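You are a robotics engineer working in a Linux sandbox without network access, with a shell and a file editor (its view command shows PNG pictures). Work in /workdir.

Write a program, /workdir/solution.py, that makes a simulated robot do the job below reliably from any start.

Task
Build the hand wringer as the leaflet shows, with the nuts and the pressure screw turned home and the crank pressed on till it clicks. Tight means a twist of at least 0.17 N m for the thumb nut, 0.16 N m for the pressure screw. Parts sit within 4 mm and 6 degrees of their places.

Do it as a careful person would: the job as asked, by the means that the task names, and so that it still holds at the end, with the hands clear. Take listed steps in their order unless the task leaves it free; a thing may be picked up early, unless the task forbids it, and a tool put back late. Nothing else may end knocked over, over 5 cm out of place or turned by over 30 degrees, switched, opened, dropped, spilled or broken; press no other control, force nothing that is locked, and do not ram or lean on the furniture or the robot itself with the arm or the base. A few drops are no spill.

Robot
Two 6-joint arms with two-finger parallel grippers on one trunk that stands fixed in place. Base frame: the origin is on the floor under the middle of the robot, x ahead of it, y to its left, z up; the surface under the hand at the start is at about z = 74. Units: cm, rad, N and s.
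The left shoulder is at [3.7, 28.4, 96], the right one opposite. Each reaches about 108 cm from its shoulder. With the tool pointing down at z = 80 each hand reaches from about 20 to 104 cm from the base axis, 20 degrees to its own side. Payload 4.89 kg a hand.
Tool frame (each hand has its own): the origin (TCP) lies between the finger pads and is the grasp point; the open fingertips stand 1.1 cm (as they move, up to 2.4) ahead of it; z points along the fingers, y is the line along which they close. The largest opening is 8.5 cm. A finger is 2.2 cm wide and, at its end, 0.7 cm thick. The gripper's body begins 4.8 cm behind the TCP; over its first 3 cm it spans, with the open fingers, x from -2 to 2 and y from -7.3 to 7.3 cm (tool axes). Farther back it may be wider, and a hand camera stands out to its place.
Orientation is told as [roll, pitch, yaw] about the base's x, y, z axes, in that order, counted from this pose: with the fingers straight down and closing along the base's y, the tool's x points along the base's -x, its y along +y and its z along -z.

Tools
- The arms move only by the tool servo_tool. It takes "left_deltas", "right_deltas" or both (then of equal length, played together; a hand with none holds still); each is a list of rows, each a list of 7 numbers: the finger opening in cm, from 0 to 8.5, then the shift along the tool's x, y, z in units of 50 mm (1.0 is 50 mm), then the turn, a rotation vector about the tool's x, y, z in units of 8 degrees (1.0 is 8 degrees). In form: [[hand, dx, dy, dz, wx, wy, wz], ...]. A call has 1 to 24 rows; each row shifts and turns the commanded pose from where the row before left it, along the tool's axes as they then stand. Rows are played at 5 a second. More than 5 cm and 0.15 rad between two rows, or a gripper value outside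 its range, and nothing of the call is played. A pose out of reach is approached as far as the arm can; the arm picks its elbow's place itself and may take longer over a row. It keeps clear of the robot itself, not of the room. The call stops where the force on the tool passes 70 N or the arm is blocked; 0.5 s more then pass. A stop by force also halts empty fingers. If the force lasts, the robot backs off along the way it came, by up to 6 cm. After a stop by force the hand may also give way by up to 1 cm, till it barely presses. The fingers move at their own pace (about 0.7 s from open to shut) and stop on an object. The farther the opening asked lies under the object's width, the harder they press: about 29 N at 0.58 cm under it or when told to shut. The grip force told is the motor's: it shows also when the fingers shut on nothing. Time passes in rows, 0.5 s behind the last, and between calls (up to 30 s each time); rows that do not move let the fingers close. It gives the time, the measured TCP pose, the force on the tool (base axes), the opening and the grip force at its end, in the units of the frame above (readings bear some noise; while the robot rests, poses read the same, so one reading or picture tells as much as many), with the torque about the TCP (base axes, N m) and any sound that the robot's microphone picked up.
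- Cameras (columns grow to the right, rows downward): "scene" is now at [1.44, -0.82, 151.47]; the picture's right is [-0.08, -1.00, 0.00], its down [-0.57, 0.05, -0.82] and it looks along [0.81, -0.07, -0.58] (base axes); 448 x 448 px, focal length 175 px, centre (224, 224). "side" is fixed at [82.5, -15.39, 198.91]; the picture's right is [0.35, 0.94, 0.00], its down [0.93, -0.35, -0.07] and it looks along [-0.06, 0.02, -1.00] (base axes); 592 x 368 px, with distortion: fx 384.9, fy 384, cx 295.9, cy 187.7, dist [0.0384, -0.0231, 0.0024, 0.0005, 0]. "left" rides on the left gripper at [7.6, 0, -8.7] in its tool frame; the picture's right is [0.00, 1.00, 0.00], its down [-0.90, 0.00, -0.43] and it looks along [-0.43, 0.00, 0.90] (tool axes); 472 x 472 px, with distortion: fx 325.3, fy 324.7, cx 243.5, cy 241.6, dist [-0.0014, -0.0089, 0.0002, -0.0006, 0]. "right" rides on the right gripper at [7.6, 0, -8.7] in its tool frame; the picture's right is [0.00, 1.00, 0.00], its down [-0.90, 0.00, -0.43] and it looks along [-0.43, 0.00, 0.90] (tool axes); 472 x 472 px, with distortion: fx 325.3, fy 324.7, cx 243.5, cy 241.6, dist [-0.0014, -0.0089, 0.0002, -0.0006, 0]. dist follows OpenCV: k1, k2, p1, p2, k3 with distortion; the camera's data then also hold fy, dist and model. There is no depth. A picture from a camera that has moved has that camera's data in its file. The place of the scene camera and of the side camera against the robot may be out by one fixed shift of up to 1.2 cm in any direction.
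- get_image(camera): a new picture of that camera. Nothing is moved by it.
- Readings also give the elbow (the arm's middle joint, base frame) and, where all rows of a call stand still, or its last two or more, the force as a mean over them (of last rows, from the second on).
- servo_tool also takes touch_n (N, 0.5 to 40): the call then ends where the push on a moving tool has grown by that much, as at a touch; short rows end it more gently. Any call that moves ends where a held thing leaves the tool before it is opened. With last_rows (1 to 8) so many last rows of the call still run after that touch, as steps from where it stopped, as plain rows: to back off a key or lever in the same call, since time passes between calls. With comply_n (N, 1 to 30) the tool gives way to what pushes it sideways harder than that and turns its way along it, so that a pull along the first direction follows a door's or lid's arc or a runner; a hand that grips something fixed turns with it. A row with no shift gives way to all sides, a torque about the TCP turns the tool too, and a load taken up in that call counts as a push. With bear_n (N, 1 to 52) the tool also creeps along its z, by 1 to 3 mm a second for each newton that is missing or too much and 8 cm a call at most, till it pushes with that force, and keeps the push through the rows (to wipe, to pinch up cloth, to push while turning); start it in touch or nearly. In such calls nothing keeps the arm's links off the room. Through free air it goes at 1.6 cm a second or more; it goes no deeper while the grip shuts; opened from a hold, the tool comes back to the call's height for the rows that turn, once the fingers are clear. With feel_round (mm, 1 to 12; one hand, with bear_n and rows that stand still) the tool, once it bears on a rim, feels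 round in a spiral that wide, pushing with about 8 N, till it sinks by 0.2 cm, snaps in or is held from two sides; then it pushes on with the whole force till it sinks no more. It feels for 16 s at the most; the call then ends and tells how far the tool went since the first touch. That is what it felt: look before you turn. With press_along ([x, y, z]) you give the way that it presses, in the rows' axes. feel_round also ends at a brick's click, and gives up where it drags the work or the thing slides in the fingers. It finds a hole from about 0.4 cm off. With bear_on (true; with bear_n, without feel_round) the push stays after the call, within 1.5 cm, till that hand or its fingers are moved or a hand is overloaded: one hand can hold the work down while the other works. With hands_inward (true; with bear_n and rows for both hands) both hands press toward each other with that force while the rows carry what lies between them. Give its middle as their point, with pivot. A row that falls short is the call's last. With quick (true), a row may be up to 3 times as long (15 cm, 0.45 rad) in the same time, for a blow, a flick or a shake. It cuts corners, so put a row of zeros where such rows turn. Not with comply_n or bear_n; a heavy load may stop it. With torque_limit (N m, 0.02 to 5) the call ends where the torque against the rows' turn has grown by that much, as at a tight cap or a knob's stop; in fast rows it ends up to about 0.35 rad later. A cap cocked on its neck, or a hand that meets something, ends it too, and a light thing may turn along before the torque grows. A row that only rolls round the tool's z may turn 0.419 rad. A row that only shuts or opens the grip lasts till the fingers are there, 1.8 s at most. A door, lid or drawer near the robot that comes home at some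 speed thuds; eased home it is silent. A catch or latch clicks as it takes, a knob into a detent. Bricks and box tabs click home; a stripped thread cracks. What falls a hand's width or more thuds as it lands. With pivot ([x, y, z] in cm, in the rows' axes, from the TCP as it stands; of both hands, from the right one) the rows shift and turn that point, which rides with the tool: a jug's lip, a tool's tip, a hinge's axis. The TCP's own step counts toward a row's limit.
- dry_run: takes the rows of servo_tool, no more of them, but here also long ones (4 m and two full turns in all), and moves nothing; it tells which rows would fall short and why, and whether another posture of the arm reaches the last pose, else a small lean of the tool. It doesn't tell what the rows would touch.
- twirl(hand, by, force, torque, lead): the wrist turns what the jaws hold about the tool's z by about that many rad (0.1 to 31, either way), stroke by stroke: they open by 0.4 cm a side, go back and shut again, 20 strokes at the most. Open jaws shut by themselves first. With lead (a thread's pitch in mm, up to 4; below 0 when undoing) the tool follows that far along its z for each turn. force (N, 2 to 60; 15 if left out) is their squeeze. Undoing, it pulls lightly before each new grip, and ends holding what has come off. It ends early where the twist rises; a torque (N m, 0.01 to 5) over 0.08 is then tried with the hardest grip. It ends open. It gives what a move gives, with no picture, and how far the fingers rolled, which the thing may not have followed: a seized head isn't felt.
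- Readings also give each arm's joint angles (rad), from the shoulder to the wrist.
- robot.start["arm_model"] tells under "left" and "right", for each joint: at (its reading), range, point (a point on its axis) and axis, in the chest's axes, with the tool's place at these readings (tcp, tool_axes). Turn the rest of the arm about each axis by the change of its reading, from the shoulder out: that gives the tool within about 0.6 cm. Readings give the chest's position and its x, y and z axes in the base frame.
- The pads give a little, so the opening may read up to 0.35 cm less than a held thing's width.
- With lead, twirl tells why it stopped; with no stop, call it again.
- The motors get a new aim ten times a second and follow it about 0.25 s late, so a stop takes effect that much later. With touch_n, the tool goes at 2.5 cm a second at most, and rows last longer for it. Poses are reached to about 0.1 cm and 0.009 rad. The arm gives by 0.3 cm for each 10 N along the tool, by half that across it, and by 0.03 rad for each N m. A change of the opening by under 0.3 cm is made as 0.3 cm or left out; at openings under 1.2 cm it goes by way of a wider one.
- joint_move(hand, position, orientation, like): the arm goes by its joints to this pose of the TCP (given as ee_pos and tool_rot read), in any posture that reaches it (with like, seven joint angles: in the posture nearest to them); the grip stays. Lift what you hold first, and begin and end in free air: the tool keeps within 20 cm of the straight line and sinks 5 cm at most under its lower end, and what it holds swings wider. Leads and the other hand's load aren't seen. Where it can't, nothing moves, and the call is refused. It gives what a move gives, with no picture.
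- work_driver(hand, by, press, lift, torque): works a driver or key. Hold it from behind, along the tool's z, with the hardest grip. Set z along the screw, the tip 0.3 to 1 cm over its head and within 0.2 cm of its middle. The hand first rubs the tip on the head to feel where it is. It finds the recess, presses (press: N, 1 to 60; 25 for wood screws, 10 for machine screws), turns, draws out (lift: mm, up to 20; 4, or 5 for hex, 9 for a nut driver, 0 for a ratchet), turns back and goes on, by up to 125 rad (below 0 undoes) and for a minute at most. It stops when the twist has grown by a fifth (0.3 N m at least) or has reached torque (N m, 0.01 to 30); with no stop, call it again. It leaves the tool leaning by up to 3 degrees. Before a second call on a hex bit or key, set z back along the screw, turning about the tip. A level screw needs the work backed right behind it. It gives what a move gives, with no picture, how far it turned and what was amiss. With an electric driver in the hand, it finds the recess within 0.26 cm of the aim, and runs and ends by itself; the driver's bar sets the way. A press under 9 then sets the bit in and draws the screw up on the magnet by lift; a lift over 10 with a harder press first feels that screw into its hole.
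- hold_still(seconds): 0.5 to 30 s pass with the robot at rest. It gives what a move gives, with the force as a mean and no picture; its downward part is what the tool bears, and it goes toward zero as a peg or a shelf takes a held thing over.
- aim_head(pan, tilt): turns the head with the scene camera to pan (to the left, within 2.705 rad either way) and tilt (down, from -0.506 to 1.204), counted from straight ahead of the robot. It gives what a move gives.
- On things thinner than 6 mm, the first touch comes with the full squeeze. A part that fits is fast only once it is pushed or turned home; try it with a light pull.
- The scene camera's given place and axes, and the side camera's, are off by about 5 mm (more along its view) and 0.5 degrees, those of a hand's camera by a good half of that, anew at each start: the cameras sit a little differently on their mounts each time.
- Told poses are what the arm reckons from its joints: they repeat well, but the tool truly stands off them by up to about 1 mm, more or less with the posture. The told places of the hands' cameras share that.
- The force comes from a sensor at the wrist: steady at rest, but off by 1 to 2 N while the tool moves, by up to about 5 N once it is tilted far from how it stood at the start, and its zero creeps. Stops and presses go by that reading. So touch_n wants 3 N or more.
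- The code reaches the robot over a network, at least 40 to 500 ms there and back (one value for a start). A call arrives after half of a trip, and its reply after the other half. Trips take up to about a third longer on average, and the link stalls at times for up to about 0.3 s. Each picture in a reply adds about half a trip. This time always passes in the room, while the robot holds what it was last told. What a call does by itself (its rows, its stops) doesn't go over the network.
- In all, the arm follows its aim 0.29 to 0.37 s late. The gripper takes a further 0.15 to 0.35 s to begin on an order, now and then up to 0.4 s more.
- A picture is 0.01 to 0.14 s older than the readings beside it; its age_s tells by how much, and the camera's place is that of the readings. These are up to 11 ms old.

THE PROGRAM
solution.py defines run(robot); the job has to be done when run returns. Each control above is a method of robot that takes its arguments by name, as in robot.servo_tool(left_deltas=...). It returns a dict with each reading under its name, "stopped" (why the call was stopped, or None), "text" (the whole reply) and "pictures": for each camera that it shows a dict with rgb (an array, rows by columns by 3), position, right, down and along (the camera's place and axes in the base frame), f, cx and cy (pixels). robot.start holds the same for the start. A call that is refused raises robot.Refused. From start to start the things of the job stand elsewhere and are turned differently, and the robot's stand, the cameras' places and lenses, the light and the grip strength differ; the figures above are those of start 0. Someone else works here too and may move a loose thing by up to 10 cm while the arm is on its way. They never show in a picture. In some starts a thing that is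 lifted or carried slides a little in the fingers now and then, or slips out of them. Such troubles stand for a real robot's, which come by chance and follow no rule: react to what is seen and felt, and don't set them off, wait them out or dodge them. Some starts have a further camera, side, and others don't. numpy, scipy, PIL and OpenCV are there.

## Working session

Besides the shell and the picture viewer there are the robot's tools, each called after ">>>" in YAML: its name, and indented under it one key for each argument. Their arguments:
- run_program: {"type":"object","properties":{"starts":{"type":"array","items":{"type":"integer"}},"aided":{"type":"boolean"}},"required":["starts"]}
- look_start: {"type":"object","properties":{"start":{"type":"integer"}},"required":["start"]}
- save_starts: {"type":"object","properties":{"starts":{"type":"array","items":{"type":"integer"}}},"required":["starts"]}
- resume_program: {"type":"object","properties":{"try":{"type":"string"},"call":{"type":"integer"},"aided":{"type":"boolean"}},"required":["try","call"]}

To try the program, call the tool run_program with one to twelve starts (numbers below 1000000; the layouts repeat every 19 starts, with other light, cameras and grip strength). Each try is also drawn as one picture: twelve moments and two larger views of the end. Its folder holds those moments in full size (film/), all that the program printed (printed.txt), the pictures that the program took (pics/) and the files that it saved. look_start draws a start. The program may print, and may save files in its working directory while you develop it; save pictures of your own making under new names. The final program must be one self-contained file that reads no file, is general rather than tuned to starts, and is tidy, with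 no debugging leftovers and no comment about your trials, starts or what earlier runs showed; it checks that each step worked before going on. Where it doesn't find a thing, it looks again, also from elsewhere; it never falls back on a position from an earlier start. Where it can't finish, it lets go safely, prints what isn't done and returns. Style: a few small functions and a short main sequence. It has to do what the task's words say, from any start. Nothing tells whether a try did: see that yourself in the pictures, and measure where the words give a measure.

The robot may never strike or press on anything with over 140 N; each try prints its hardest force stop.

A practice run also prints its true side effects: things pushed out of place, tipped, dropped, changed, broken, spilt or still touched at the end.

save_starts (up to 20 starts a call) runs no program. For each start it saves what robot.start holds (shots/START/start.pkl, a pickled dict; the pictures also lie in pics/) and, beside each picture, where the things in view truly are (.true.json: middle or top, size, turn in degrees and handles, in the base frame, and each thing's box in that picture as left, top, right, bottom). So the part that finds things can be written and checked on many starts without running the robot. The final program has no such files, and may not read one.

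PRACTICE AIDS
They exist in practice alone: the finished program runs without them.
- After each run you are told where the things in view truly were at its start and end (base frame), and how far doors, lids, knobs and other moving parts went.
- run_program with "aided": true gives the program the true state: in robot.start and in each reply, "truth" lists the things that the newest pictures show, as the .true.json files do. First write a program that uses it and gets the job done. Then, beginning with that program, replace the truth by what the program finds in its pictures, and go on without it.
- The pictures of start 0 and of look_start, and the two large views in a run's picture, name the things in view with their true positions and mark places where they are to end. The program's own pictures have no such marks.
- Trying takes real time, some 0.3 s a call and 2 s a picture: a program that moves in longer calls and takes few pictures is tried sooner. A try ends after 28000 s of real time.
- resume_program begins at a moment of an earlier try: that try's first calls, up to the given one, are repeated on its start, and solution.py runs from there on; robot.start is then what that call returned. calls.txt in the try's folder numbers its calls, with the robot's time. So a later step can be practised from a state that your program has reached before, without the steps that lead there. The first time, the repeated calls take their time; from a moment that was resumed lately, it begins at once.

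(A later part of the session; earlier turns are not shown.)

```bash
cd /workdir && cat src/h_steps.py src/i_main.py; cat dev/build.py dev/sub.py; cat dev/lib.py
```

```text
# ---------------------------------------------------------------- the steps of the leaflet

SLOT_MOUTH, SCREW_START, NUT_START = 18.58, 20.2, 21.0
SCREW_PITCH, TIGHT = 0.4, 0.25
SEATED = 0.1, 0.1, 0.25, 0.02, 0.02, 0.02
STANDING = 0.15, 0.15, 0.25, 0.05, 0.05, 0.2


def line_up(bench, hand, seat, back):
    """Holds the part off its seat by a shift, looks at both, and gives the tool's pose that seats it."""
    hand.travel(shift(*back) @ bench.frame.pose @ seat @ inv(hand.hold))
    view = hand.look()
    if not sight_held(hand, view):
        raise Trouble(f"the {hand.held.kind.name} sits askew in the fingers")
    return sight_frame(bench, view) @ seat @ inv(hand.hold)


def bring(bench, kind, seats, entry, slack=0.3, hover=1.5 * Z, **limits):
    """Fetches a part and lowers it onto one of the seats. Gives the hand, which still holds it, and that seat."""
    goals = [bench.frame.pose @ seat @ turn for seat in seats for turn in kind.alike]
    back = inv(bench.frame.pose)
    hand, goal = fetch(bench, kind, Aim(goals, entry * Z, **limits))
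    for aside, force in (0, 10), (0, 20), (0.2, 10), (-0.2, 10), (0.35, 20), (-0.35, 20):
        target = line_up(bench, hand, back @ goal, entry * Z + hover)
        target = shift(*aside * unit(np.cross(target[:3, 1], Z))) @ target
        hand.move(raised(target, entry), 1.0)
        hand.move(raised(target, 0.6), 0.3, touch_n=4) or hand.move(raised(target, -0.3), 0.12, touch_n=4)
        left = short_of(hand, target, -Z)
        if left > slack:
            left = press(hand, target, -Z, force, lambda left, *_: left < slack / 2)
            hand.move(hand.pose)
        note("brought", kind.name, aside, round(left, 2))  # dev
        if left < slack:
            return hand, back @ goal
        hand.move(raised(target, entry), 1.0)
    raise Trouble(f"the {kind.name} doesn't go in")


def confirm(bench, hand, thing):
    """Looks whether a part sits on its seat. If it is seen to sit wrong, it counts as loose again."""
    view = hand.look()
    sight_frame(bench, view)
    fit = sight(bench, thing, [view], SEATED)
    truth(bench, thing)  # dev
    if fit.score > 0.3 and (np.linalg.norm(fit.step[:3]) > 0.45 or np.linalg.norm(fit.step[3:5]) > 0.09):
        thing.pose, thing.seat = fit.pose, None
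        raise Trouble(f"the {thing.kind.name} doesn't sit right")


def fit_part(bench, kind, seat, entry):
    if not bench.part_at(kind, seat):
        hand, seat = bring(bench, kind, [seat], entry, offset=4)
        let_go(hand, (entry + 1) * Z, seat)
        confirm(bench, hand, bench.part_at(kind, seat))


def start_bearing(bench, kind, seat):
    """Sets a bearing into its slot, as far as it slides freely while the hand has room."""
    hand, mouth = bring(bench, kind, [raised(seat, SLOT_MOUTH - seat[2, 3])], 2.2, 0.35)
    others, fingers, top = bench.obstacles(hand.held), hand_shape(hand.width + 0.8), hand.pose[2, 3]
    way = list(itertools.takewhile(lambda T: clearance([(fingers, T)], others) > 0.05,
                                   line(hand.aim, raised(hand.aim, seat[2, 3] - SLOT_MOUTH), 0.2)))
    if way and not bench.reply["stopped"]:
        hand.play(way, touch_n=4)
    sunk = top - hand.pose[2, 3]
    note("bearing sank", round(sunk, 2), len(way))  # dev
    let_go(hand, (sunk + 3) * Z, raised(mouth, -sunk))


def poke(point, yaw, lean, opening):
    """The pose of a leaning tool whose lowest fingertip edge is at the point."""
    return pose(point, yaw * Z) @ spin(Y, lean) @ DOWN @ shift(1.1 * np.sign(lean), 0, -fingertip(opening))


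def push_bearing(bench, thing, seat):
    """Pushes a bearing down its slot with the fingertips, one finger on either side of a post."""
    opening, floor = 2.2, thing.shape.high[2] - 0.6 * (thing.kind is not TOP)
    drop, others, options = thing.seat[2, 3] - seat[2, 3], bench.obstacles(thing), []
    above = max(drop + 1.5, 22.5 - seat[2, 3] - floor)
    for hand, yaw, lean in itertools.product(bench.hands, (PI / 2, -PI / 2), (1.0, -1.0, 1.12, -1.12)):
        tool = seat @ poke((0, -0.2 * np.sign(yaw * lean), floor), yaw, lean, opening)
        way = [raised(bench.frame.pose @ tool, height) for height in np.linspace(0, above, 8)]
        if hand.can_pass(way, opening, others, 0.0):
            cost = abs(lean) + strain(hand, way[0]) + strain(hand, way[-1]) + 0.01 * gap(hand.aim, way[-1])[0]
            options.append((cost, hand, tool))
    if not options:
        raise Trouble(f"no hand can get at the {thing.kind.name}")
    _, hand, tool = min(options, key=lambda option: option[0])
    note("poke", hand.name, fmt(tool), len(options))  # dev
    hand.travel(raised(bench.frame.pose @ tool, above), opening)
    target = sight_frame(bench, hand.look()) @ tool
    hand.move(raised(target, drop + 0.6), 0.5, touch_n=5)
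    left = press(hand, target, -Z, 60, bottomed)
    thing.seat = raised(seat, left * (left > 0.4))
    hand.move(raised(hand.pose, 2), 1.0)
    sight(bench, thing, [hand.look()], SEATED)  # dev
    truth(bench, thing)  # dev
    hand.move(raised(target, above), 1.5)
    if abs(left) > 0.4:
        raise Trouble(f"the {thing.kind.name} doesn't come to rest where it should")


def fit_bearing(bench, kind, seat):
    if not bench.part_at(kind, seat):
        start_bearing(bench, kind, seat)
    push_bearing(bench, bench.part_at(kind, seat), seat)


def twirl_nut(bench, hand, by):
    """Turns the nut between the fingers by up to that angle. Gives how far it went, and whether it got tight."""
    axis, rolled = hand.aim, 0.0
    while rolled < abs(by) - 1:
        bench.reply = bench.robot.twirl(hand=hand.name, by=float(np.sign(by) * min(31, abs(by) - rolled)),
                                        lead=float(np.sign(by)), torque=TIGHT)
        more, stopped = abs(bench.reply["fingers rolled"]), bench.reply["stopped"]
        hand.aim, hand.opening, rolled = hand.pose, float(hand.reading("opening")), rolled + more
        note("twirl", stopped, round(rolled, 1), bench.reply["time_s"], (hand.pose[:3, 3] - axis[:3, 3]).round(2), bench.reply.get("heard"))  # dev
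        if stopped or more < 0.5:
            return rolled, "twist" in str(stopped)
        hand.move(pose((*axis[:2, 3], hand.aim[2, 3]), (yaw_of(hand.aim) - yaw_of(axis)) * Z) @ pose(turn=turn_of(axis)))
    return rolled, False


def fit_nut(bench, seat):
    if bench.part_at(NUT, seat):
        return
    hand, start = bring(bench, NUT, [raised(seat, NUT_START - seat[2, 3])], 2.2, 0.35, tilt=0.1)
    nut, hand.held = hand.held, None
    rolled, tight = twirl_nut(bench, hand, 70)
    if not tight or rolled < 25:
        twirl_nut(bench, hand, -rolled - 2)
        hand.held = nut
        hand.gripped = hand.grip(NUT.pinches[0][2] - 1.0)
        hand.move(raised(hand.aim, 3), 0.5)
        raise Trouble("the thumb nut didn't run home")
    nut.seat = raised(start, seat[2, 3] - NUT_START)
    hand.move(raised(hand.aim, 3), 1.0)
    confirm(bench, hand, nut)


def over_bar(bench, hand, screw):
    """The tool's pose that takes the standing screw by the ends of its bar, with the wrist rolled well back."""
    T = bench.place_of(screw) @ pose(5.21 * Z, PI / 2 * Z) @ DOWN @ shift(z=0.6 - fingertip(5.2))
    roll = Posture(hand.side, T).roll
    return T @ spin(Z, wrap(roll + 0.35, PI) - 0.35 - roll)


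def wind(hand, angle, step, **options):
    """Rolls the tool clockwise by the angle and follows the screw's thread."""
    angles = np.linspace(0, angle, 2 + int(angle / step))[1:]
    return hand.play([hand.aim @ pose(SCREW_PITCH * a / (2 * PI) * Z, a * Z) for a in angles] + [], **options)


def screw_stroke(bench, hand, screw, slowly):
    """Gives the screw up to half a turn. Tells whether it is tight."""
    take = over_bar(bench, hand, screw)
    back = Posture(hand.side, take).roll - Posture(hand.side, hand.aim).roll
    hand.play(line(hand.aim, hand.aim @ spin(Z, back / 2), swing=0.4) + line(hand.aim @ spin(Z, back / 2), hand.aim @ spin(Z, back), swing=0.4))
    hand.move(take, 0.5, touch_n=6)
    idle, first, tight = hand.reading("torque")[2], Posture(hand.side, hand.aim).roll, False
    if abs(hand.grip(4.0) - 5.2) > 0.4:
        hand.grip(6.6)
        raise Trouble("the fingers missed the bar of the pressure screw")
    if wind(hand, 1.3 - first, 0.05 if slowly else 0.13, torque_limit=0.1):
        for _ in range(15):
            wind(hand, 0.025, 0.01)
            tight = hand.reading("torque")[2] - idle > TIGHT
            if tight:
                break
    turned = Posture(hand.side, hand.pose).roll - first
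    screw.seat = screw.seat @ pose(-SCREW_PITCH * turned / (2 * PI) * Z, -turned * Z)
    hand.grip(6.5)
    return tight


def fit_screw(bench, seat):
    """Stands the pressure screw in the bridge's hole and turns it home by its bar."""
    if not bench.part_at(SCREW, seat):
        hand, start = bring(bench, SCREW, [raised(seat, SCREW_START - seat[2, 3])], 2.0, 0.5)
        let_go(hand, -4 * hand.aim[:3, 2], raised(start, -0.25))
    screw = bench.part_at(SCREW, seat)
    hand = min(bench.hands, key=lambda hand: strain(hand, raised(over_bar(bench, hand, screw), 3)))
    hand.travel(raised(over_bar(bench, hand, screw), 3), 6.6)
    view = hand.look()
    sight_frame(bench, view)
    fit = sight(bench, screw, [view], STANDING)
    if fit.score < 0.2:
        screw.pose, screw.seat = bench.place_of(screw), None
        raise Trouble("the pressure screw doesn't stand in its hole", screw)
    screw.seat = pose(screw.seat[:3, 3], yaw_of(inv(bench.frame.pose) @ fit.pose) * Z)
    tight = any(screw_stroke(bench, hand, screw, screw.seat[2, 3] < seat[2, 3] + 0.6) for _ in range(14))
    hand.move(raised(hand.aim, 3), 1.0)
    note("screw", tight, fmt(screw.seat))  # dev
    screw.seat[2, 3] = seat[2, 3]
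    if not tight:
        raise Trouble("the pressure screw doesn't get tight")
    confirm(bench, hand, screw)


def fit_board(bench, side):
    """Hooks a feed board over its pins, tipped so that the hand clears the rollers, and lets it down."""
    seat = shift(0, 6.2 * side, 8.25)
    if not bench.part_at(BOARD, seat):
        hand, _ = bring(bench, BOARD, [tipped_board(side, tilt) for tilt in (0.24, 0.28, 0.32)], 1.8, 0.35,
                        hover=2 * side * bench.frame.pose[:3, 1] + 1.2 * Z, offset=4)
        let_go(hand, -4 * hand.aim[:3, 2], seat)
        confirm(bench, hand, bench.part_at(BOARD, seat))


def press_crank(bench, hand, seat):
    """Pushes the held crank onto the shaft. Tells whether it clicked."""
    out = bench.frame.pose[:3, 0]
    for aside in np.array([(0, 0), (0, 0), (0.2, 0), (-0.2, 0), (0, 0.2), (0, -0.2)]):
        target = line_up(bench, hand, shift(0, *aside) @ seat, 3 * out)
        hand.move(shift(*2.4 * out) @ target, 1.0)
        hand.move(shift(*0.6 * out) @ target, 0.15, touch_n=4)
        if press(hand, target, -out, 14, lambda left, *_: left < 1.0) < 1.0:
            press(hand, target, -out, 50, lambda *_: "snap" in str(bench.reply.get("heard")))
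        clicked = "snap" in str(bench.reply.get("heard"))
        hand.move(hand.pose)
        if clicked:
            return True
        hand.move(shift(*3 * out) @ target, 0.4, touch_n=15)
    return False


def fit_crank(bench, seat):
    if not bench.part_at(CRANK, seat):
        F = bench.frame.pose
        hand, goal = fetch(bench, CRANK, Aim([F @ seat @ turn for turn in CRANK.alike], 3 * F[:3, 0]))
        if not press_crank(bench, hand, inv(F) @ goal):
            raise Trouble("the crank doesn't click onto the shaft")
        note("crank released at", fmt(inv(bench.frame.pose) @ hand.held.pose))  # dev
        let_go(hand, -5 * hand.aim[:3, 2], seat)


def hang_crank(bench):
    """Takes the crank's handle between the fingers for a moment, so that it comes to hang straight down."""
    crank = next(thing for thing in bench.things if thing.kind is CRANK)
    T, obstacles = bench.place_of(crank), bench.obstacles()
    options = [Grip(hand, T, CRANK_HANDLE, flip, lean) for hand in bench.hands for flip in (1, -1) for lean in LEANS]
    options = [grip for grip in options if grip.hand.can_pass([raised(T @ grip.tool, h) for h in (0, 4, 8)], 7, obstacles, 0.3)]
    if not options:
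        raise Trouble("no hand can get at the crank's handle")
    grip = min(options, key=lambda grip: abs(grip.lean) + strain(grip.hand, T @ grip.tool))
    hand, grip.wide = grip.hand, 7.0
    hand.travel(raised(T @ grip.tool, 8), 8.5)
    view = hand.look()
    Fit2 = Fit([(view, crank.shape)], T, T, (0.1, 0.1, 0.1, 0.15, 0.02, 0.02), bench.obstacles(crank)); note("crank hangs", Fit2.step.round(2), Fit2.score)  # dev
    close_on(hand, sight_frame(bench, view) @ crank.seat @ grip.tool, grip, crank)
    hand.grip(4.0)
    hand.move(raised(hand.aim, 8), 1.5)
    Fit2 = Fit([(hand.look(), crank.shape)], T, T, (0.1, 0.1, 0.1, 0.15, 0.02, 0.02), bench.obstacles(crank)); note("crank hangs", Fit2.step.round(2), Fit2.score)  # dev


# ---------------------------------------------------------------- the job

def get_ready(bench):
    """Lifts the hands clear of the table, parks them and calibrates their cameras."""
    for hand in bench.hands:
        hand.move(hand.within_reach(raised(hand.aim, max(0, bench.table + 38 - hand.aim[2, 3]))))
        hand.park()
        if not hand.calibrate():
            raise Trouble(f"the {hand.name} camera doesn't make out its fingers")


def clear_hands(bench):
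    for hand in bench.hands:
        hand.aim = hand.pose
        if hand.held:
            empty_hand(bench, hand)
    for hand in sorted(bench.hands, key=lambda hand: abs(hand.aim[1, 3])):
        hand.park()


STEPS = [
    ("checking the cameras", get_ready),
    ("finding the parts", survey),
    ("finding the frame's front", find_front),
    ("drip pan", fit_part, PAN, shift(z=1.55), 3.0),
    *[("bronze bearing", fit_bearing, BRONZE, shift(x, 0, 7.0)) for x in (11.2, -11.2)],
    ("drive roller", fit_part, DRIVE_ROLLER, shift(z=8.8), 12.5),
    *[("middle bearing", fit_bearing, MIDDLE, shift(x, 0, 8.85)) for x in (11.2, -11.2)],
    ("top roller", fit_part, TOP_ROLLER, shift(z=12.65), 9.0),
    *[("top bearing", fit_bearing, TOP, shift(x, 0, 12.7)) for x in (11.2, -11.2)],
    ("leaf spring", fit_part, SPRING, shift(z=14.45), 7.5),
    ("thrust cup", fit_part, CUP, shift(z=17.05), 1.5),
    ("bridge", fit_part, BRIDGE, shift(z=19.2), 3.3),
    ("setting the frame within reach", place_frame),
    *[("thumb nut", fit_nut, seat) for seat in NUT_SEATS],
    ("pressure screw", fit_screw, shift(z=18.43)),
    *[("feed board", fit_board, side) for side in (1, -1)],
    ("crank", fit_crank, shift(15.35, 0, 8.8)),
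    ("hanging the crank straight", hang_crank),
]


def run(robot):
    bench, done = Bench(robot), 0
    try:
        for _, step, *arguments in STEPS:
            insist(bench, step, *arguments)
            done += 1
            save(bench, done)  # dev
        print("The wringer is built.")
    except Trouble:
        print("Not done: " + ", ".join(name for name, *_ in STEPS[done:]) + ".")
    with contextlib.suppress(Trouble):
        insist(bench, clear_hands)
"build.py final | dev [first last [state]]"
import sys,glob,re
if sys.argv[1]=='final':
    text=''.join(open(f).read() for f in sorted(glob.glob('/workdir/src/*.py')))
    text=''.join(l for l in text.splitlines(True) if not l.rstrip().endswith('# dev'))
    open('/workdir/solution.py','w').write(text);compile(text,'solution.py','exec');print(len(text.splitlines()),'lines')
else:
    # self-contained snapshot, so that src may be edited while it runs
    text=''.join(open(f).read() for f in sorted(glob.glob('/workdir/src/*.py')))
    lib=open('/workdir/dev/lib.py').read()
    lib=''.join(l for l in lib.splitlines(True) if not l.startswith('for _f in'))
    extra=open(sys.argv.pop(2)).read() if sys.argv[1]=='exp' else ''
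    first,last=(int(a) for a in (sys.argv[2:4] or (0,99)))
    state=sys.argv[4] if len(sys.argv)>4 else None
    text+='\n'+lib+f'''
def run(robot):
    import traceback
    bench={'restore(robot,%r)'%state if state else 'Bench(robot)'}
    done={first}
    try:
        for _,step,*arguments in STEPS[{first}:{last}]:
            note('=====',done,_,'cpu',round(time.process_time()))
            insist(bench,step,*arguments);done+=1;save(bench,done)
        if {last}>50: insist(bench,clear_hands)
    except Trouble: print('NOT DONE',STEPS[done][0])
    except Exception: traceback.print_exc(file=sys.stdout);note(traceback.format_exc())
    print('steps',done,'time',bench.reply['time_s'],'cpu',round(time.process_time()))
'''
    text+=extra
    open('/workdir/solution.py','w').write(text);compile(text,'solution.py','exec')
A,B,C,D,E,F,G,H,I=sorted(__import__('glob').glob('/workdir/src/*.py'))
def sub(f,a,b):
    s=open(f).read();assert s.count(a)==1,(f,a,s.count(a));open(f,'w').write(s.replace(a,b))
"loads src/*.py into this namespace + dev helpers"
import glob,json,sys,pickle,time,os
sys.path.insert(0,'/workdir/dev')
for _f in sorted(glob.glob('/workdir/src/*.py')): exec(compile(open(_f).read(),_f,'exec'))
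from mont import mont
def load(path):
    path=path.replace('.png','')
    d=json.load(open(path+'.json')); d['rgb']=cv2.imread(path+'.png')[:,:,::-1].copy(); return d
def told(p):
    T=shift(*p['position']);T[:3,:3]=Rotation.from_matrix(np.array([p[k] for k in ('right','down','along')]).T).as_matrix();return T
def draw(view,items,s=4,pad=14,others=(),size=600,crop=True):
    "items: [(shape,T)]"
    uvs=[view.project(apply(T,sh.points[[k for k in view.edges(sh,T,others) if sh.length[k]>0]])).reshape(-1,2) for sh,T in items]
    uv=np.vstack(uvs) if uvs else np.zeros((0,2))
    H,W=view.rgb.shape[:2]
    lo,hi=(np.maximum(uv.min(0)-pad,0).astype(int),np.minimum(uv.max(0)+pad,(W-1,H-1)).astype(int)) if crop and len(uv) else (np.zeros(2,int),np.array((W,H)))
    s=min(s,size/max(hi-lo))
    im=cv2.resize(view.rgb[lo[1]:hi[1],lo[0]:hi[0],::-1].astype(np.uint8),None,fx=s,fy=s,interpolation=cv2.INTER_CUBIC)
    for uv,c in zip(uvs,[(255,0,255),(255,255,0),(0,0,255),(0,255,0),(255,0,0)]*9):
        for p in (uv-lo+.5)*s-.5: cv2.circle(im,tuple(np.round(p*8).astype(int)),5,c,-1,cv2.LINE_AA,3)
    return cv2.rotate(im,cv2.ROTATE_180)
def at(x,y,z,deg): return pose((x,y,z),(0,0,np.radians(deg)))
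def fmt(T): return '%s %s'%(T[:3,3].round(2),np.degrees(Rotation.from_matrix(T[:3,:3]).as_euler('xyz')).round(1))
LOG=None
def note(*a):
    global LOG
    if LOG is None: LOG=open('log.txt' if 'runs' in os.getcwd() else os.devnull,'a')
    print(*a,file=LOG,flush=True)
def log(hand,n,options):
    r=hand.bench.reply;e=hand.pose[:3,3]-hand.aim[:3,3]
    note('  %6.1f %s %d rows %s at %s err %s F %s T %s open %.2f/%.2f grip %.0f %s %s'%(r['time_s'],hand.name[0],n,options or '',hand.pose[:3,3].round(2),e.round(2),hand.reading('wrist_force'),hand.reading('torque'),hand.reading('opening'),hand.opening,hand.reading('grasp_force'),(r['stopped'] or '')[:75],
       {k:v for k,v in r.items() if k not in ('text','pictures','truth','stopped','time_s','arm_model') and not k.startswith(('left_','right_','chest','head','left j','right j'))} or ''))
VIEWS=[0]
def log_view(hand,view):
    VIEWS[0]+=1;view.number=VIEWS[0]
    os.makedirs('views',exist_ok=True)
    pickle.dump(dict(rgb=view.rgb.astype(np.uint8),f=view.focal[0],fy=view.focal[1],cx=view.middle[0],cy=view.middle[1],dist=view.dist,pose=view.pose,tool=view.tool,opening=view.opening,hand=hand.name,mount=hand.mount),open('views/%03d.pk'%view.number,'wb'))
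    note('  view',view.number,hand.name,'tool-vs-reading',(inv(hand.pose)@view.tool)[:3,3].round(3),turn_of(inv(hand.pose)@view.tool).round(4))
def load_view(path,bench=None):
    d=pickle.load(open(path,'rb'));v=View(d,d['pose'],[(hand_shape(round(d['opening'],1),False),d['tool'])]);v.tool,v.opening,v.hand,v.number=d['tool'],d['opening'],d['hand'],int(path[-6:-3])
    if bench: v.hand=bench.hands[d['hand']=='right']
    return v
def show(name,view,items,**kw):
    os.makedirs('over',exist_ok=True);cv2.imwrite('over/%03d_%s.jpg'%(view.number,name),draw(view,items,**kw))
def ortho(view,T,xs,ys,ppc=60,grid=True):
    "rectify plane z=0 of T; grid every cm"
    x=np.arange(xs[0],xs[1],1/ppc);y=np.arange(ys[1],ys[0],-1/ppc)
    P=np.stack([*np.meshgrid(x,y),np.zeros((len(y),len(x)))],-1)
    im=cv2.remap(view.rgb,view.project(apply(T,P)).astype(np.float32),None,cv2.INTER_CUBIC).clip(0,255).astype(np.uint8)[:,:,::-1].copy()
    if grid:
        for a in np.arange(np.ceil(xs[0]*2)/2,xs[1],.5):
            for b in np.arange(np.ceil(ys[0]*2)/2,ys[1],.5):
                cv2.circle(im,(int(round((a-xs[0])*ppc)),int(round((ys[1]-b)*ppc))),2 if a%1==0 and b%1==0 else 1,(0,0,255) if a==0 or b==0 else (255,255,0),-1)
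    return im

def truth(bench,thing=None):
    "dev: true place of a seated thing in the true frame's axes"
    if 'truth' not in bench.robot.start: return
    seen=bench.reply.get('truth') or []
    note('TRUTH',[(o['name'],o['centre'],o['yaw'],o['tilt']) for o in seen if thing is None or o['name'] in (thing.kind.name,'wringer frame')])
def save(bench,tag):
    d=dict(things=[(t.kind.name,t.pose,t.seat) for t in bench.things],mounts=[h.mount for h in bench.hands],told=[h.told_mount for h in bench.hands],gains=[h.gain for h in bench.hands],rim=bench.rim,
           hands=[(h.aim,h.opening) for h in bench.hands],time=bench.reply['time_s'],views=VIEWS[0])
    if 'runs' in os.getcwd(): pickle.dump(d,open('state_%s.pk'%tag,'wb'))
    note('=== saved',tag,'time',bench.reply['time_s'])
def restore(robot,path):
    d=pickle.load(open(path,'rb'));K={k.name:k for k in globals().values() if isinstance(k,Kind)}
    robot.start.setdefault('pictures',{})
    for h in ('left','right'):
        if h not in robot.start['pictures']: robot.start['pictures'][h]=robot.get_image(camera=h)['pictures'][h]
    b=Bench(robot)
    for n,T,s in d['things']:
        b.things.append(Thing(K[n],T));b.things[-1].seat=s
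    b.frame=b.loose(FRAME)[0];b.rim=d['rim']
    for h,g in zip(b.hands,d.get('gains',(1,1))): h.gain=g
    for h,m,t,(aim,o) in zip(b.hands,d['mounts'],d['told'],d['hands']):
        h.mount,h.told_mount,h.opening=m,t,o
    return b
```

```bash
cd /workdir && cat dev/mock.py; ls dev dev/exp dev/tmp; cat dev/par.sh dev/lg.sh; cat dev/devlog.py 2>/dev/null
```

```text
"kinematic mock: plans the whole job on a surveyed layout"
exec(open('/workdir/dev/lib.py').read())
import copy,types,traceback
V='-v' in sys.argv
class Mock:
    class Refused(Exception): pass
    def __init__(s):
        s.start=pickle.load(open('/workdir/shots/0/start.pkl','rb'));s.T={n:pose((42,58*k,110),.3*k*Z)@DOWN for n,k in (('left',1),('right',-1))};s.open={'left':8.5,'right':8.5};s.block={'left':0,'right':0};s.t=0;s.calls=0;s.pics=0
        s.start.update(s.reply())
    def reply(s,**kw):
        r=dict(stopped=None,time_s=round(s.t,1));s.calls+=1
        for n,T in s.T.items():
            r[n+'_ee_pos']=T[:3,3];r[n+'_tool_rot']=Rotation.from_matrix((T@inv(DOWN))[:3,:3]).as_euler('xyz');r[n+'_opening']=max(s.open[n],s.block[n])
            r[n+'_wrist_force']=r[n+'_torque']=np.zeros(3);r[n+'_grasp_force']=0
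        return {**r,**kw}
    def servo_tool(s,left_deltas=None,right_deltas=None,**o):
        for n,rows in (('left',left_deltas),('right',right_deltas)):
            for r in rows or ():
                d,w=np.array(r[1:4])*5,np.radians(np.array(r[4:])*8)
                roll=np.abs(d).max()<1e-6 and np.abs(w[:2]).max()<1e-6
                assert 0<=r[0]<=8.5 and np.linalg.norm(d)<=5 and np.linalg.norm(w)<=(.419 if roll else .15),r
                s.T[n]=s.T[n]@pose(d,w);s.open[n]=r[0];check(n)
        assert 1<=len(left_deltas or right_deltas)<=24
        s.t+=.2*len(left_deltas or right_deltas)+.9;return s.reply()
    def twirl(s,hand,**k): s.t+=160;s.open[hand]=3.2;return s.reply(**{'stopped':'twist','fingers rolled':37})
def check(n):
    h=B.hands[n=='right'];T=R.T[n];P=Posture(h.side,T)
    if not P.sound: WORST.append((-9,STEP,n,'unsound',round(P.stretch,1),round(P.roll,2)))
    if not FAST and 'within' not in STEP:
        for t in B.things:
            if t is not h.held:
                c=clearance([(hand_shape(round(max(R.open[n],R.block[n]),1)),T)],[(t.shape,B.place_of(t))],.1)
                if c<-.25 and t is not BUSY[0]: WORST.append((round(c,2),STEP,n,t.kind.name))
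def note(*a):
    if V and a[0] in ('carry','poke','crank released at','stopover','frame plan'): print('  ',*a)
    elif a[0]=='stopover': print('   stop',a[1],a[3],end=';')
    elif a[0]=='frame plan' and a[1]!=a[3]: print('   frame',a[1].split(']')[0],a[3].split(']')[0],a[4])
    elif a[0]=='crank released at': print('   crank',a[1].split('[')[2].split()[0])
log=show=truth=save=lambda *a,**k:None
def look(self):
    R.t+=1.5;R.pics+=1;return types.SimpleNamespace(tool=self.pose,opening=self.width)
Hand.look=look
def sight(bench,thing,views,spread): return types.SimpleNamespace(pose=bench.place_of(thing),score=.6,evidence=99,step=np.zeros(6))
def sight_held(hand,view): hand.held.pose=hand.pose@hand.hold;return True
Fit=lambda *a,**k:types.SimpleNamespace(step=np.zeros(6),score=1)
def find_frame(bench): pass
def look_again(bench,t): pass
_close=close_on
def close_on(hand,take,grip,thing):
    BUSY[0]=thing;R.block[hand.name]=span(grip.width,grip.skew)-.15;_close(hand,take,grip,thing)
_lg=let_go
def let_go(hand,*a,**k):
    _lg(hand,*a,**k);R.block[hand.name]=0
def press(hand,goal,way,limit,done):
    hand.move(goal,1);B.reply['heard']='snap';return 0
_pb=push_bearing
def push_bearing(b,t,s): BUSY[0]=t;_pb(b,t,s)
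_wind=wind;_ss=screw_stroke
def screw_stroke(b,h,sc,slow):
    R.block[h.name]=5.2;_ss(b,h,sc,slow);R.block[h.name]=0;return sc.seat[2,3]<18.5
_bring=bring
def bring(*a,**k):
    h,s=_bring(*a,**k);B.reply['stopped']='touch';return h,s
def plot(B,title):
    im=np.full((330,560,3),255,np.uint8);px=lambda p:np.int32(np.c_[(60-p[:,1])*3.8,(120-p[:,0])*3.8])
    cv2.polylines(im,[px(B.rim)],True,(150,150,150))
    for t in B.things:
        if t.seat is None:
            c=px(apply(t.pose,t.shape.corners));cv2.polylines(im,[cv2.convexHull(c)],True,(0,0,0) if t.kind not in (NUT,SCREW,CRANK) else (0,0,255));cv2.putText(im,t.kind.name.split()[-1][:3],tuple(c.mean(0).astype(int)),0,.35,(200,0,0))
    cv2.putText(im,title,(5,15),0,.5,(0,0,0));return im
K={k.name:k for k in globals().values() if isinstance(k,Kind)}
FAST='-f' in sys.argv
for s in [int(a) for a in sys.argv[1:] if a[0]!='-']:
    R=Mock();B=Bench(R);th,B.rim=pickle.load(open('/workdir/dev/tmp/lay_%d.pk'%s,'rb'))[:2]
    B.things=[Thing(K[n],T) for n,T in th];B.frame=B.loose(FRAME)[0];WORST=[];BUSY=[None]
    yaw=np.radians([o['yaw'] for o in json.load(open(glob.glob('/workdir/shots/%d/pics/*scene.true.json'%s)[0]))['things'] if 'frame' in o['name']][0])
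    if abs(wrap(yaw_of(B.frame.pose)-yaw))>1: B.frame.pose=B.frame.pose@spin(Z,PI)
    print('layout',s);t0=time.time()
    for STEP,step,*args in STEPS[3:]+[('end',clear_hands)]:
        t1=time.time();R.block={'left':0,'right':0}
        try: globals()[step.__name__](B,*args)
        except Trouble as e:
            print('   FAIL',STEP,e);cv2.imwrite('/workdir/dev/tmp/fail_%d.png'%s,plot(B,'%d %s'%(s,STEP)))
            pickle.dump(([(t.kind.name,t.pose,t.seat) for t in B.things],B.rim),open('/workdir/dev/tmp/fail_%d.pk'%s,'wb'));break
        except Exception: traceback.print_exc(file=sys.stdout);break
        if time.time()-t1>15: print('   slow',STEP,round(time.time()-t1))
    seen=set()
    for w in sorted(WORST):
        if w[1:4] not in seen: seen.add(w[1:4]);print('   hit',w)
    print('   sim',round(R.t),'calls',R.calls,'pics',R.pics,'cpu',round(time.time()-t0))
dev:
__pycache__
bot.py
build.py
cam.py
chk.py
exp
geom_models.py
geomfit.py
lg.sh
lib.py
mock.py
mont.py
par.sh
rect.py
sub.py
t1.py
t2.py
t3.py
t4.py
t5.py
t6.py
t7.py
t8.py
tmp

dev/exp:
common.py
probe_hand.py

dev/tmp:
a.jpg
a.png
b.png
c.png
c1.py
c10.py
c2.py
c3.py
c4.py
c5.py
c6.py
c7.py
c8.py
c9.py
d1.py
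d2.py
d3.py
d4.py
ends.py
fail_5.pk
fail_5.png
frame.pk
lay_0.pk
lay_1.pk
lay_10.pk
lay_11.pk
lay_12.pk
lay_13.pk
lay_14.pk
lay_15.pk
lay_16.pk
lay_17.pk
lay_18.pk
lay_2.pk
lay_3.pk
lay_4.pk
lay_5.pk
lay_6.pk
lay_7.pk
lay_8.pk
lay_9.pk
layout_023_start0.pk
layout_023_start16.pk
layout_023_start18.pk
layout_023_start2.pk
layout_023_start6.pk
layout_023_start8.pk
left.pk
m.png
o.png
o1
o2
r5.py
right.pk
selfhit.py
sv.py
#!/bin/bash
# par.sh script args... : run script once per arg, 2 at a time, outputs kept together
s=$1; shift
printf '%s\n' "$@" | OMP_NUM_THREADS=1 OPENBLAS_NUM_THREADS=1 xargs -P2 -I{} sh -c "python3 $s {} > /tmp/par_\$\$.txt 2>&1; cat /tmp/par_\$\$.txt; rm /tmp/par_\$\$.txt"
#!/bin/bash
# lg.sh run_start from to [width] [keepT]: compact log; from/to are line numbers or /patterns/
T='s/ T \[[^]]*\]//'; [ -n "$5" ] && T=''
sed -n "$2,$3p" /workdir/runs/$1/log.txt | grep -v "  view" | sed "s/ rows//; s/err \[[^]]*\]//; s/{.touch_n.: /t/; s/  */ /g; s/\[ /[/g; s/ \]/]/g; s/stopped in row/STOP/; s/(right hand): //; s/(left hand): //; s/the force on the tool changed[^{]*/touch/; s/, .stopped in.*//; s/{.stopped in.*//; s/np.float64//g; $T" | cut -c1-${4:-170}
```

```bash
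cd /workdir && for d in runs/026_*; do echo $d; grep -n -B2 "TROUBLE" $d/log.txt | grep -v "^--" | sed 's/err \[[^]]*\]//; s/ T \[[^]]*\]//; s/  */ /g' | cut -c1-210; done | head -90
```

```text
runs/026_start0
681- 898.6 l 5 rows at [81.43 -0.84 94.27] F [ 0. -0.1 -1.2] open 2.56/2.60 grip 0 
682- 898.6 r 5 rows at [ 80.82 -22.89 93.37] F [-0.6 1.6 0.6] open 2.56/2.60 grip 0 
683:TROUBLE the fingers touched something on the way to the frame 898.6
703- 938.5 l 5 rows at [81.42 -0.89 94.24] F [ 0.6 0.1 -1. ] open 2.56/2.60 grip 0 
704- 938.5 r 5 rows at [ 80.84 -23.03 93.31] F [0.4 1.6 0.7] open 2.60/2.60 grip 0 
705:TROUBLE the fingers touched something on the way to the frame 938.5
725- 978.2 l 5 rows at [81.44 -0.89 94.23] F [ 0.9 0.2 -1. ] open 2.56/2.60 grip 0 
726- 978.2 r 5 rows at [ 80.86 -23.14 93.22] F [-0.5 1.7 0.5] open 2.60/2.60 grip 0 
727:TROUBLE the fingers touched something on the way to the frame 978.2
747- 1017.8 l 5 rows at [81.43 -0.93 94.22] F [ 0.5 0. -1.6] open 2.56/2.60 grip 0 
748- 1017.8 r 5 rows at [ 81. -23.2 93.32] F [-0.3 1.3 0.8] open 2.60/2.60 grip 0 
749:TROUBLE the fingers touched something on the way to the frame 1017.8
769- 1057.7 l 5 rows at [81.45 -0.9 94.23] F [ 0.6 0.1 -1.3] open 2.56/2.60 grip 0 
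770- 1057.7 r 5 rows at [ 80.96 -23.11 93.31] F [-0.3 1.7 0.3] open 2.60/2.60 grip 0 
771:TROUBLE the fingers touched something on the way to the frame 1057.7
791- 1097.5 l 5 rows at [81.46 -0.92 94.17] F [ 0.5 0.2 -1.2] open 2.56/2.60 grip 0 
792- 1097.5 r 5 rows at [ 80.98 -23.12 93.27] F [-0.8 1.9 0.1] open 2.56/2.60 grip 0 
793:TROUBLE the fingers touched something on the way to the frame 1097.5
runs/026_start1
109- 198.7 r 6 rows {'touch_n': 6} at [ 48.73 -28.87 77.41] F [0.6 0.3 1.5] open 6.95/6.95 grip 0 stopped in row 6 (right hand): the force on the tool changed by as much as {'stopped in row 6 (right hand)': "th
110- 199.9 r 2 rows at [ 48.69 -28.84 81.41] F [ 0.4 -0.2 -0.1] open 6.92/6.95 grip 0 
111:TROUBLE the fingers touched something on the way to the drip pan 199.9
436-sight top roller [ 0.107 0.015 0.49 0.061 0.002 -0.002] 0.6 170 [68.73 2.43 87.13] [ 0.2 -3.6 91.5]
437-TRUTH [('wringer frame', [68.6, 2.4, 84.9], -88.0, 0), ('top roller', [68.8, 2.3, 86.7], -179.0, 90)]
438:TROUBLE the top roller doesn't sit right 615.4
runs/026_start15
198- 353.4 r 4 rows at [56.94 2.42 80.99] F [ 0.4 -1.1 -1.1] open 2.91/1.92 grip 33 
199- 355.6 r 21 rows at [56.97 2.44 98.56] F [ 0.5 -0.5 -0.6] open 1.92/1.92 grip 0 stopped in row 6 (right hand): the held thing left the tool; the commanded {'heard': 'thud', 'stopped in row 6 (right hand)': 
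200:TROUBLE the bronze bearing slipped out of the fingers 355.6
631- 999.6 r 3 rows at [ 64.04 -27.01 76.68] F [1.7 0.5 0.8] open 2.48/1.44 grip 31 
632- 1001.4 r 4 rows at [ 64.06 -27. 80.6 ] F [ 1.7 0.3 -0.7] open 1.47/1.44 grip 0 stopped in row 4 (right hand): the held thing left the tool; the commanded {'stopped in row 4 (right hand)': 'the held thing l
633:TROUBLE the thumb nut slipped out of the fingers 1001.4
653- 1039.3 r 3 rows at [67.35 -2.62 76.71] F [ 1.4 -0.1 -0.3] open 2.43/1.44 grip 30 
654- 1041.0 r 4 rows at [67.41 -2.68 80.61] F [ 1.5 -0.3 -0.9] open 1.47/1.44 grip 0 stopped in row 4 (right hand): the held thing left the tool; the commanded {'stopped in row 4 (right hand)': 'the held thing 
655:TROUBLE the thumb nut slipped out of the fingers 1041.0
744- 1241.6 l 5 rows at [78.27 -3.32 94.24] F [-0.8 -0.3 -0.2] open 2.56/2.60 grip 0 
745- 1241.6 r 5 rows at [ 77.03 -25.73 93.14] F [ 1.4 0. -0.2] open 2.59/2.60 grip 0 
746:TROUBLE the fingers touched something on the way to the frame 1241.6
766- 1288.1 l 5 rows at [78.3 -3.32 94.27] F [-0.4 -0.4 0.3] open 2.56/2.60 grip 0 
767- 1288.1 r 5 rows at [ 76.92 -25.49 93.29] F [ 1.1 0.1 -0.9] open 2.59/2.60 grip 0 
768:TROUBLE the fingers touched something on the way to the frame 1288.1
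788- 1334.5 l 5 rows at [78.29 -3.26 94.23] F [-0.9 0. -0.2] open 2.56/2.60 grip 0 
789- 1334.5 r 5 rows at [ 77. -25.46 93.37] F [ 1.2 0. -0.8] open 2.56/2.60 grip 0 
790:TROUBLE the fingers touched something on the way to the frame 1334.5
810- 1381.9 l 5 rows at [78.29 -3.3 94.27] F [-0.6 0. -0.2] open 2.56/2.60 grip 0 
811- 1381.9 r 5 rows at [ 77.05 -25.59 93.29] F [ 1.5 -0.2 -0.9] open 2.64/2.60 grip 0 
812:TROUBLE the fingers touched something on the way to the frame 1381.9
runs/026_start2
740- 1581.2 r 3 rows at [ 52.77 -22.19 76.77] F [0.9 1.7 1.2] open 2.55/2.47 grip 0 
741- 1582.3 r 2 rows at [ 52.75 -22.19 81.72] F [1.3 1.5 0.3] open 2.55/2.47 grip 0 
742:TROUBLE the fingers missed the pressure screw 1582.3
759- 1610.5 r 3 rows at [ 52.91 -22.24 76.81] F [1.4 1.9 1. ] open 2.53/2.47 grip 0 
760- 1611.7 r 2 rows at [ 52.94 -22.28 81.8 ] F [1.2 1.7 0.3] open 2.53/2.47 grip 0 
761:TROUBLE the fingers missed the pressure screw 1611.7
778- 1640.1 r 3 rows at [ 53. -22.27 76.8 ] F [1.1 1.7 0.7] open 2.53/2.47 grip 0 
779- 1641.2 r 2 rows at [ 52.95 -22.27 81.75] F [1.2 2. 0. ] open 2.53/2.47 grip 0 
780:TROUBLE the fingers missed the pressure screw 1641.2
runs/026_start6
107- 204.3 r 6 rows {'touch_n': 6} at [ 52.09 -47.49 77.44] F [0.1 0.6 2.2] open 7.00/6.95 grip 0 stopped in row 6 (right hand): the force on the tool changed by as much as {'stopped in row 6 (right hand)': "th
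108- 205.8 r 2 rows at [ 52.08 -47.47 81.49] F [ 0. 0.1 -0.3] open 7.00/6.95 grip 0 
109:TROUBLE the fingers touched something on the way to the drip pan 205.8
132- 256.3 r 24 rows at [ 77.74 -23.94 101.82] F [ 0.1 0.1 -0.3] open 5.61/4.55 grip 28 
133- 260.4 r 17 rows at [ 77.76 -23.92 83.05] F [0.2 0.5 0.7] open 4.59/4.55 grip 0 stopped in row 17 (right hand): the held thing left the tool; the commanded {'stopped in row 17 (right hand)': 'the held thing
134:TROUBLE the drip pan slipped out of the fingers 260.4
144-found crank 0.43 [ 64.01 -36.12 75.09] [-90. 0. 1.4]
145-found drip pan 0.72 [ 77.96 -23.69 77.25] [-180. -0. 177.7]
146:TROUBLE no hand can get the drip pan to a better place 282.1
403- 689.4 r 3 rows at [ 42.79 -12.22 78.39] F [0.5 0. 0.5] open 2.92/1.92 grip 28 
404- 691.1 r 4 rows at [ 42.76 -12.24 82.35] F [ 0.8 -0.1 0. ] open 1.90/1.92 grip 0 stopped in row 4 (right hand): the held thing left the tool; the commanded {'stopped in row 4 (right hand)': 'the held thing 
405:TROUBLE the middle bearing slipped out of the fingers 691.1
708- 1172.4 l 5 rows at [ 66.85 -16.78 94.23] F [-0.4 0. -1.5] open 2.55/2.60 grip 0 
709- 1172.4 r 5 rows at [ 66.3 -30.22 93.41] F [0.2 0.2 0.4] open 2.55/2.60 grip 0 
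710:TROUBLE the fingers touched something on the way to the frame 1172.4
731- 1219.5 l 5 rows at [ 66.89 -16.77 94.24] F [-0.3 -0.5 -1.8] open 2.55/2.60 grip 0 
732- 1219.5 r 5 rows at [ 66.39 -30.3 93.43] F [0.3 0.6 0.1] open 2.58/2.60 grip 0 
733:TROUBLE the fingers touched something on the way to the frame 1219.5
754- 1266.1 l 5 rows at [ 66.9 -16.8 94.27] F [ 0.1 -0.2 -1.7] open 2.55/2.60 grip 0 
755- 1266.1 r 5 rows at [ 66.27 -30.38 93.45] F [0.7 0.5 0. ] open 2.55/2.60 grip 0 
756:TROUBLE the fingers touched something on the way to the frame 1266.1
777- 1312.7 l 5 rows at [ 66.87 -16.75 94.29] F [-0.8 -0.4 -2. ] open 2.55/2.60 grip 0 
778- 1312.7 r 5 rows at [ 66.39 -30.19 93.41] F [0.5 0.4 0. ] open 2.65/2.60 grip 0 
779:TROUBLE the fingers touched something on the way to the frame 1312.7
800- 1359.5 l 5 rows at [ 66.82 -16.78 94.16] F [-0.7 -0.3 -1.6] open 2.55/2.60 grip 0 
801- 1359.5 r 5 rows at [ 66.29 -30.24 93.37] F [ 1. 0.2 -0.4] open 2.58/2.60 grip 0 
802:TROUBLE the fingers touched something on the way to the frame 1359.5
823- 1405.6 l 5 rows at [ 66.84 -16.81 94.23] F [ 0. -0.3 -1.7] open 2.55/2.60 grip 0 
824- 1405.6 r 5 rows at [ 66.34 -30.18 93.4 ] F [ 0.2 0.6 -0.2] open 2.58/2.60 grip 0 
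825:TROUBLE the fingers touched something on the way to the frame 1405.6
runs/026_start8
```

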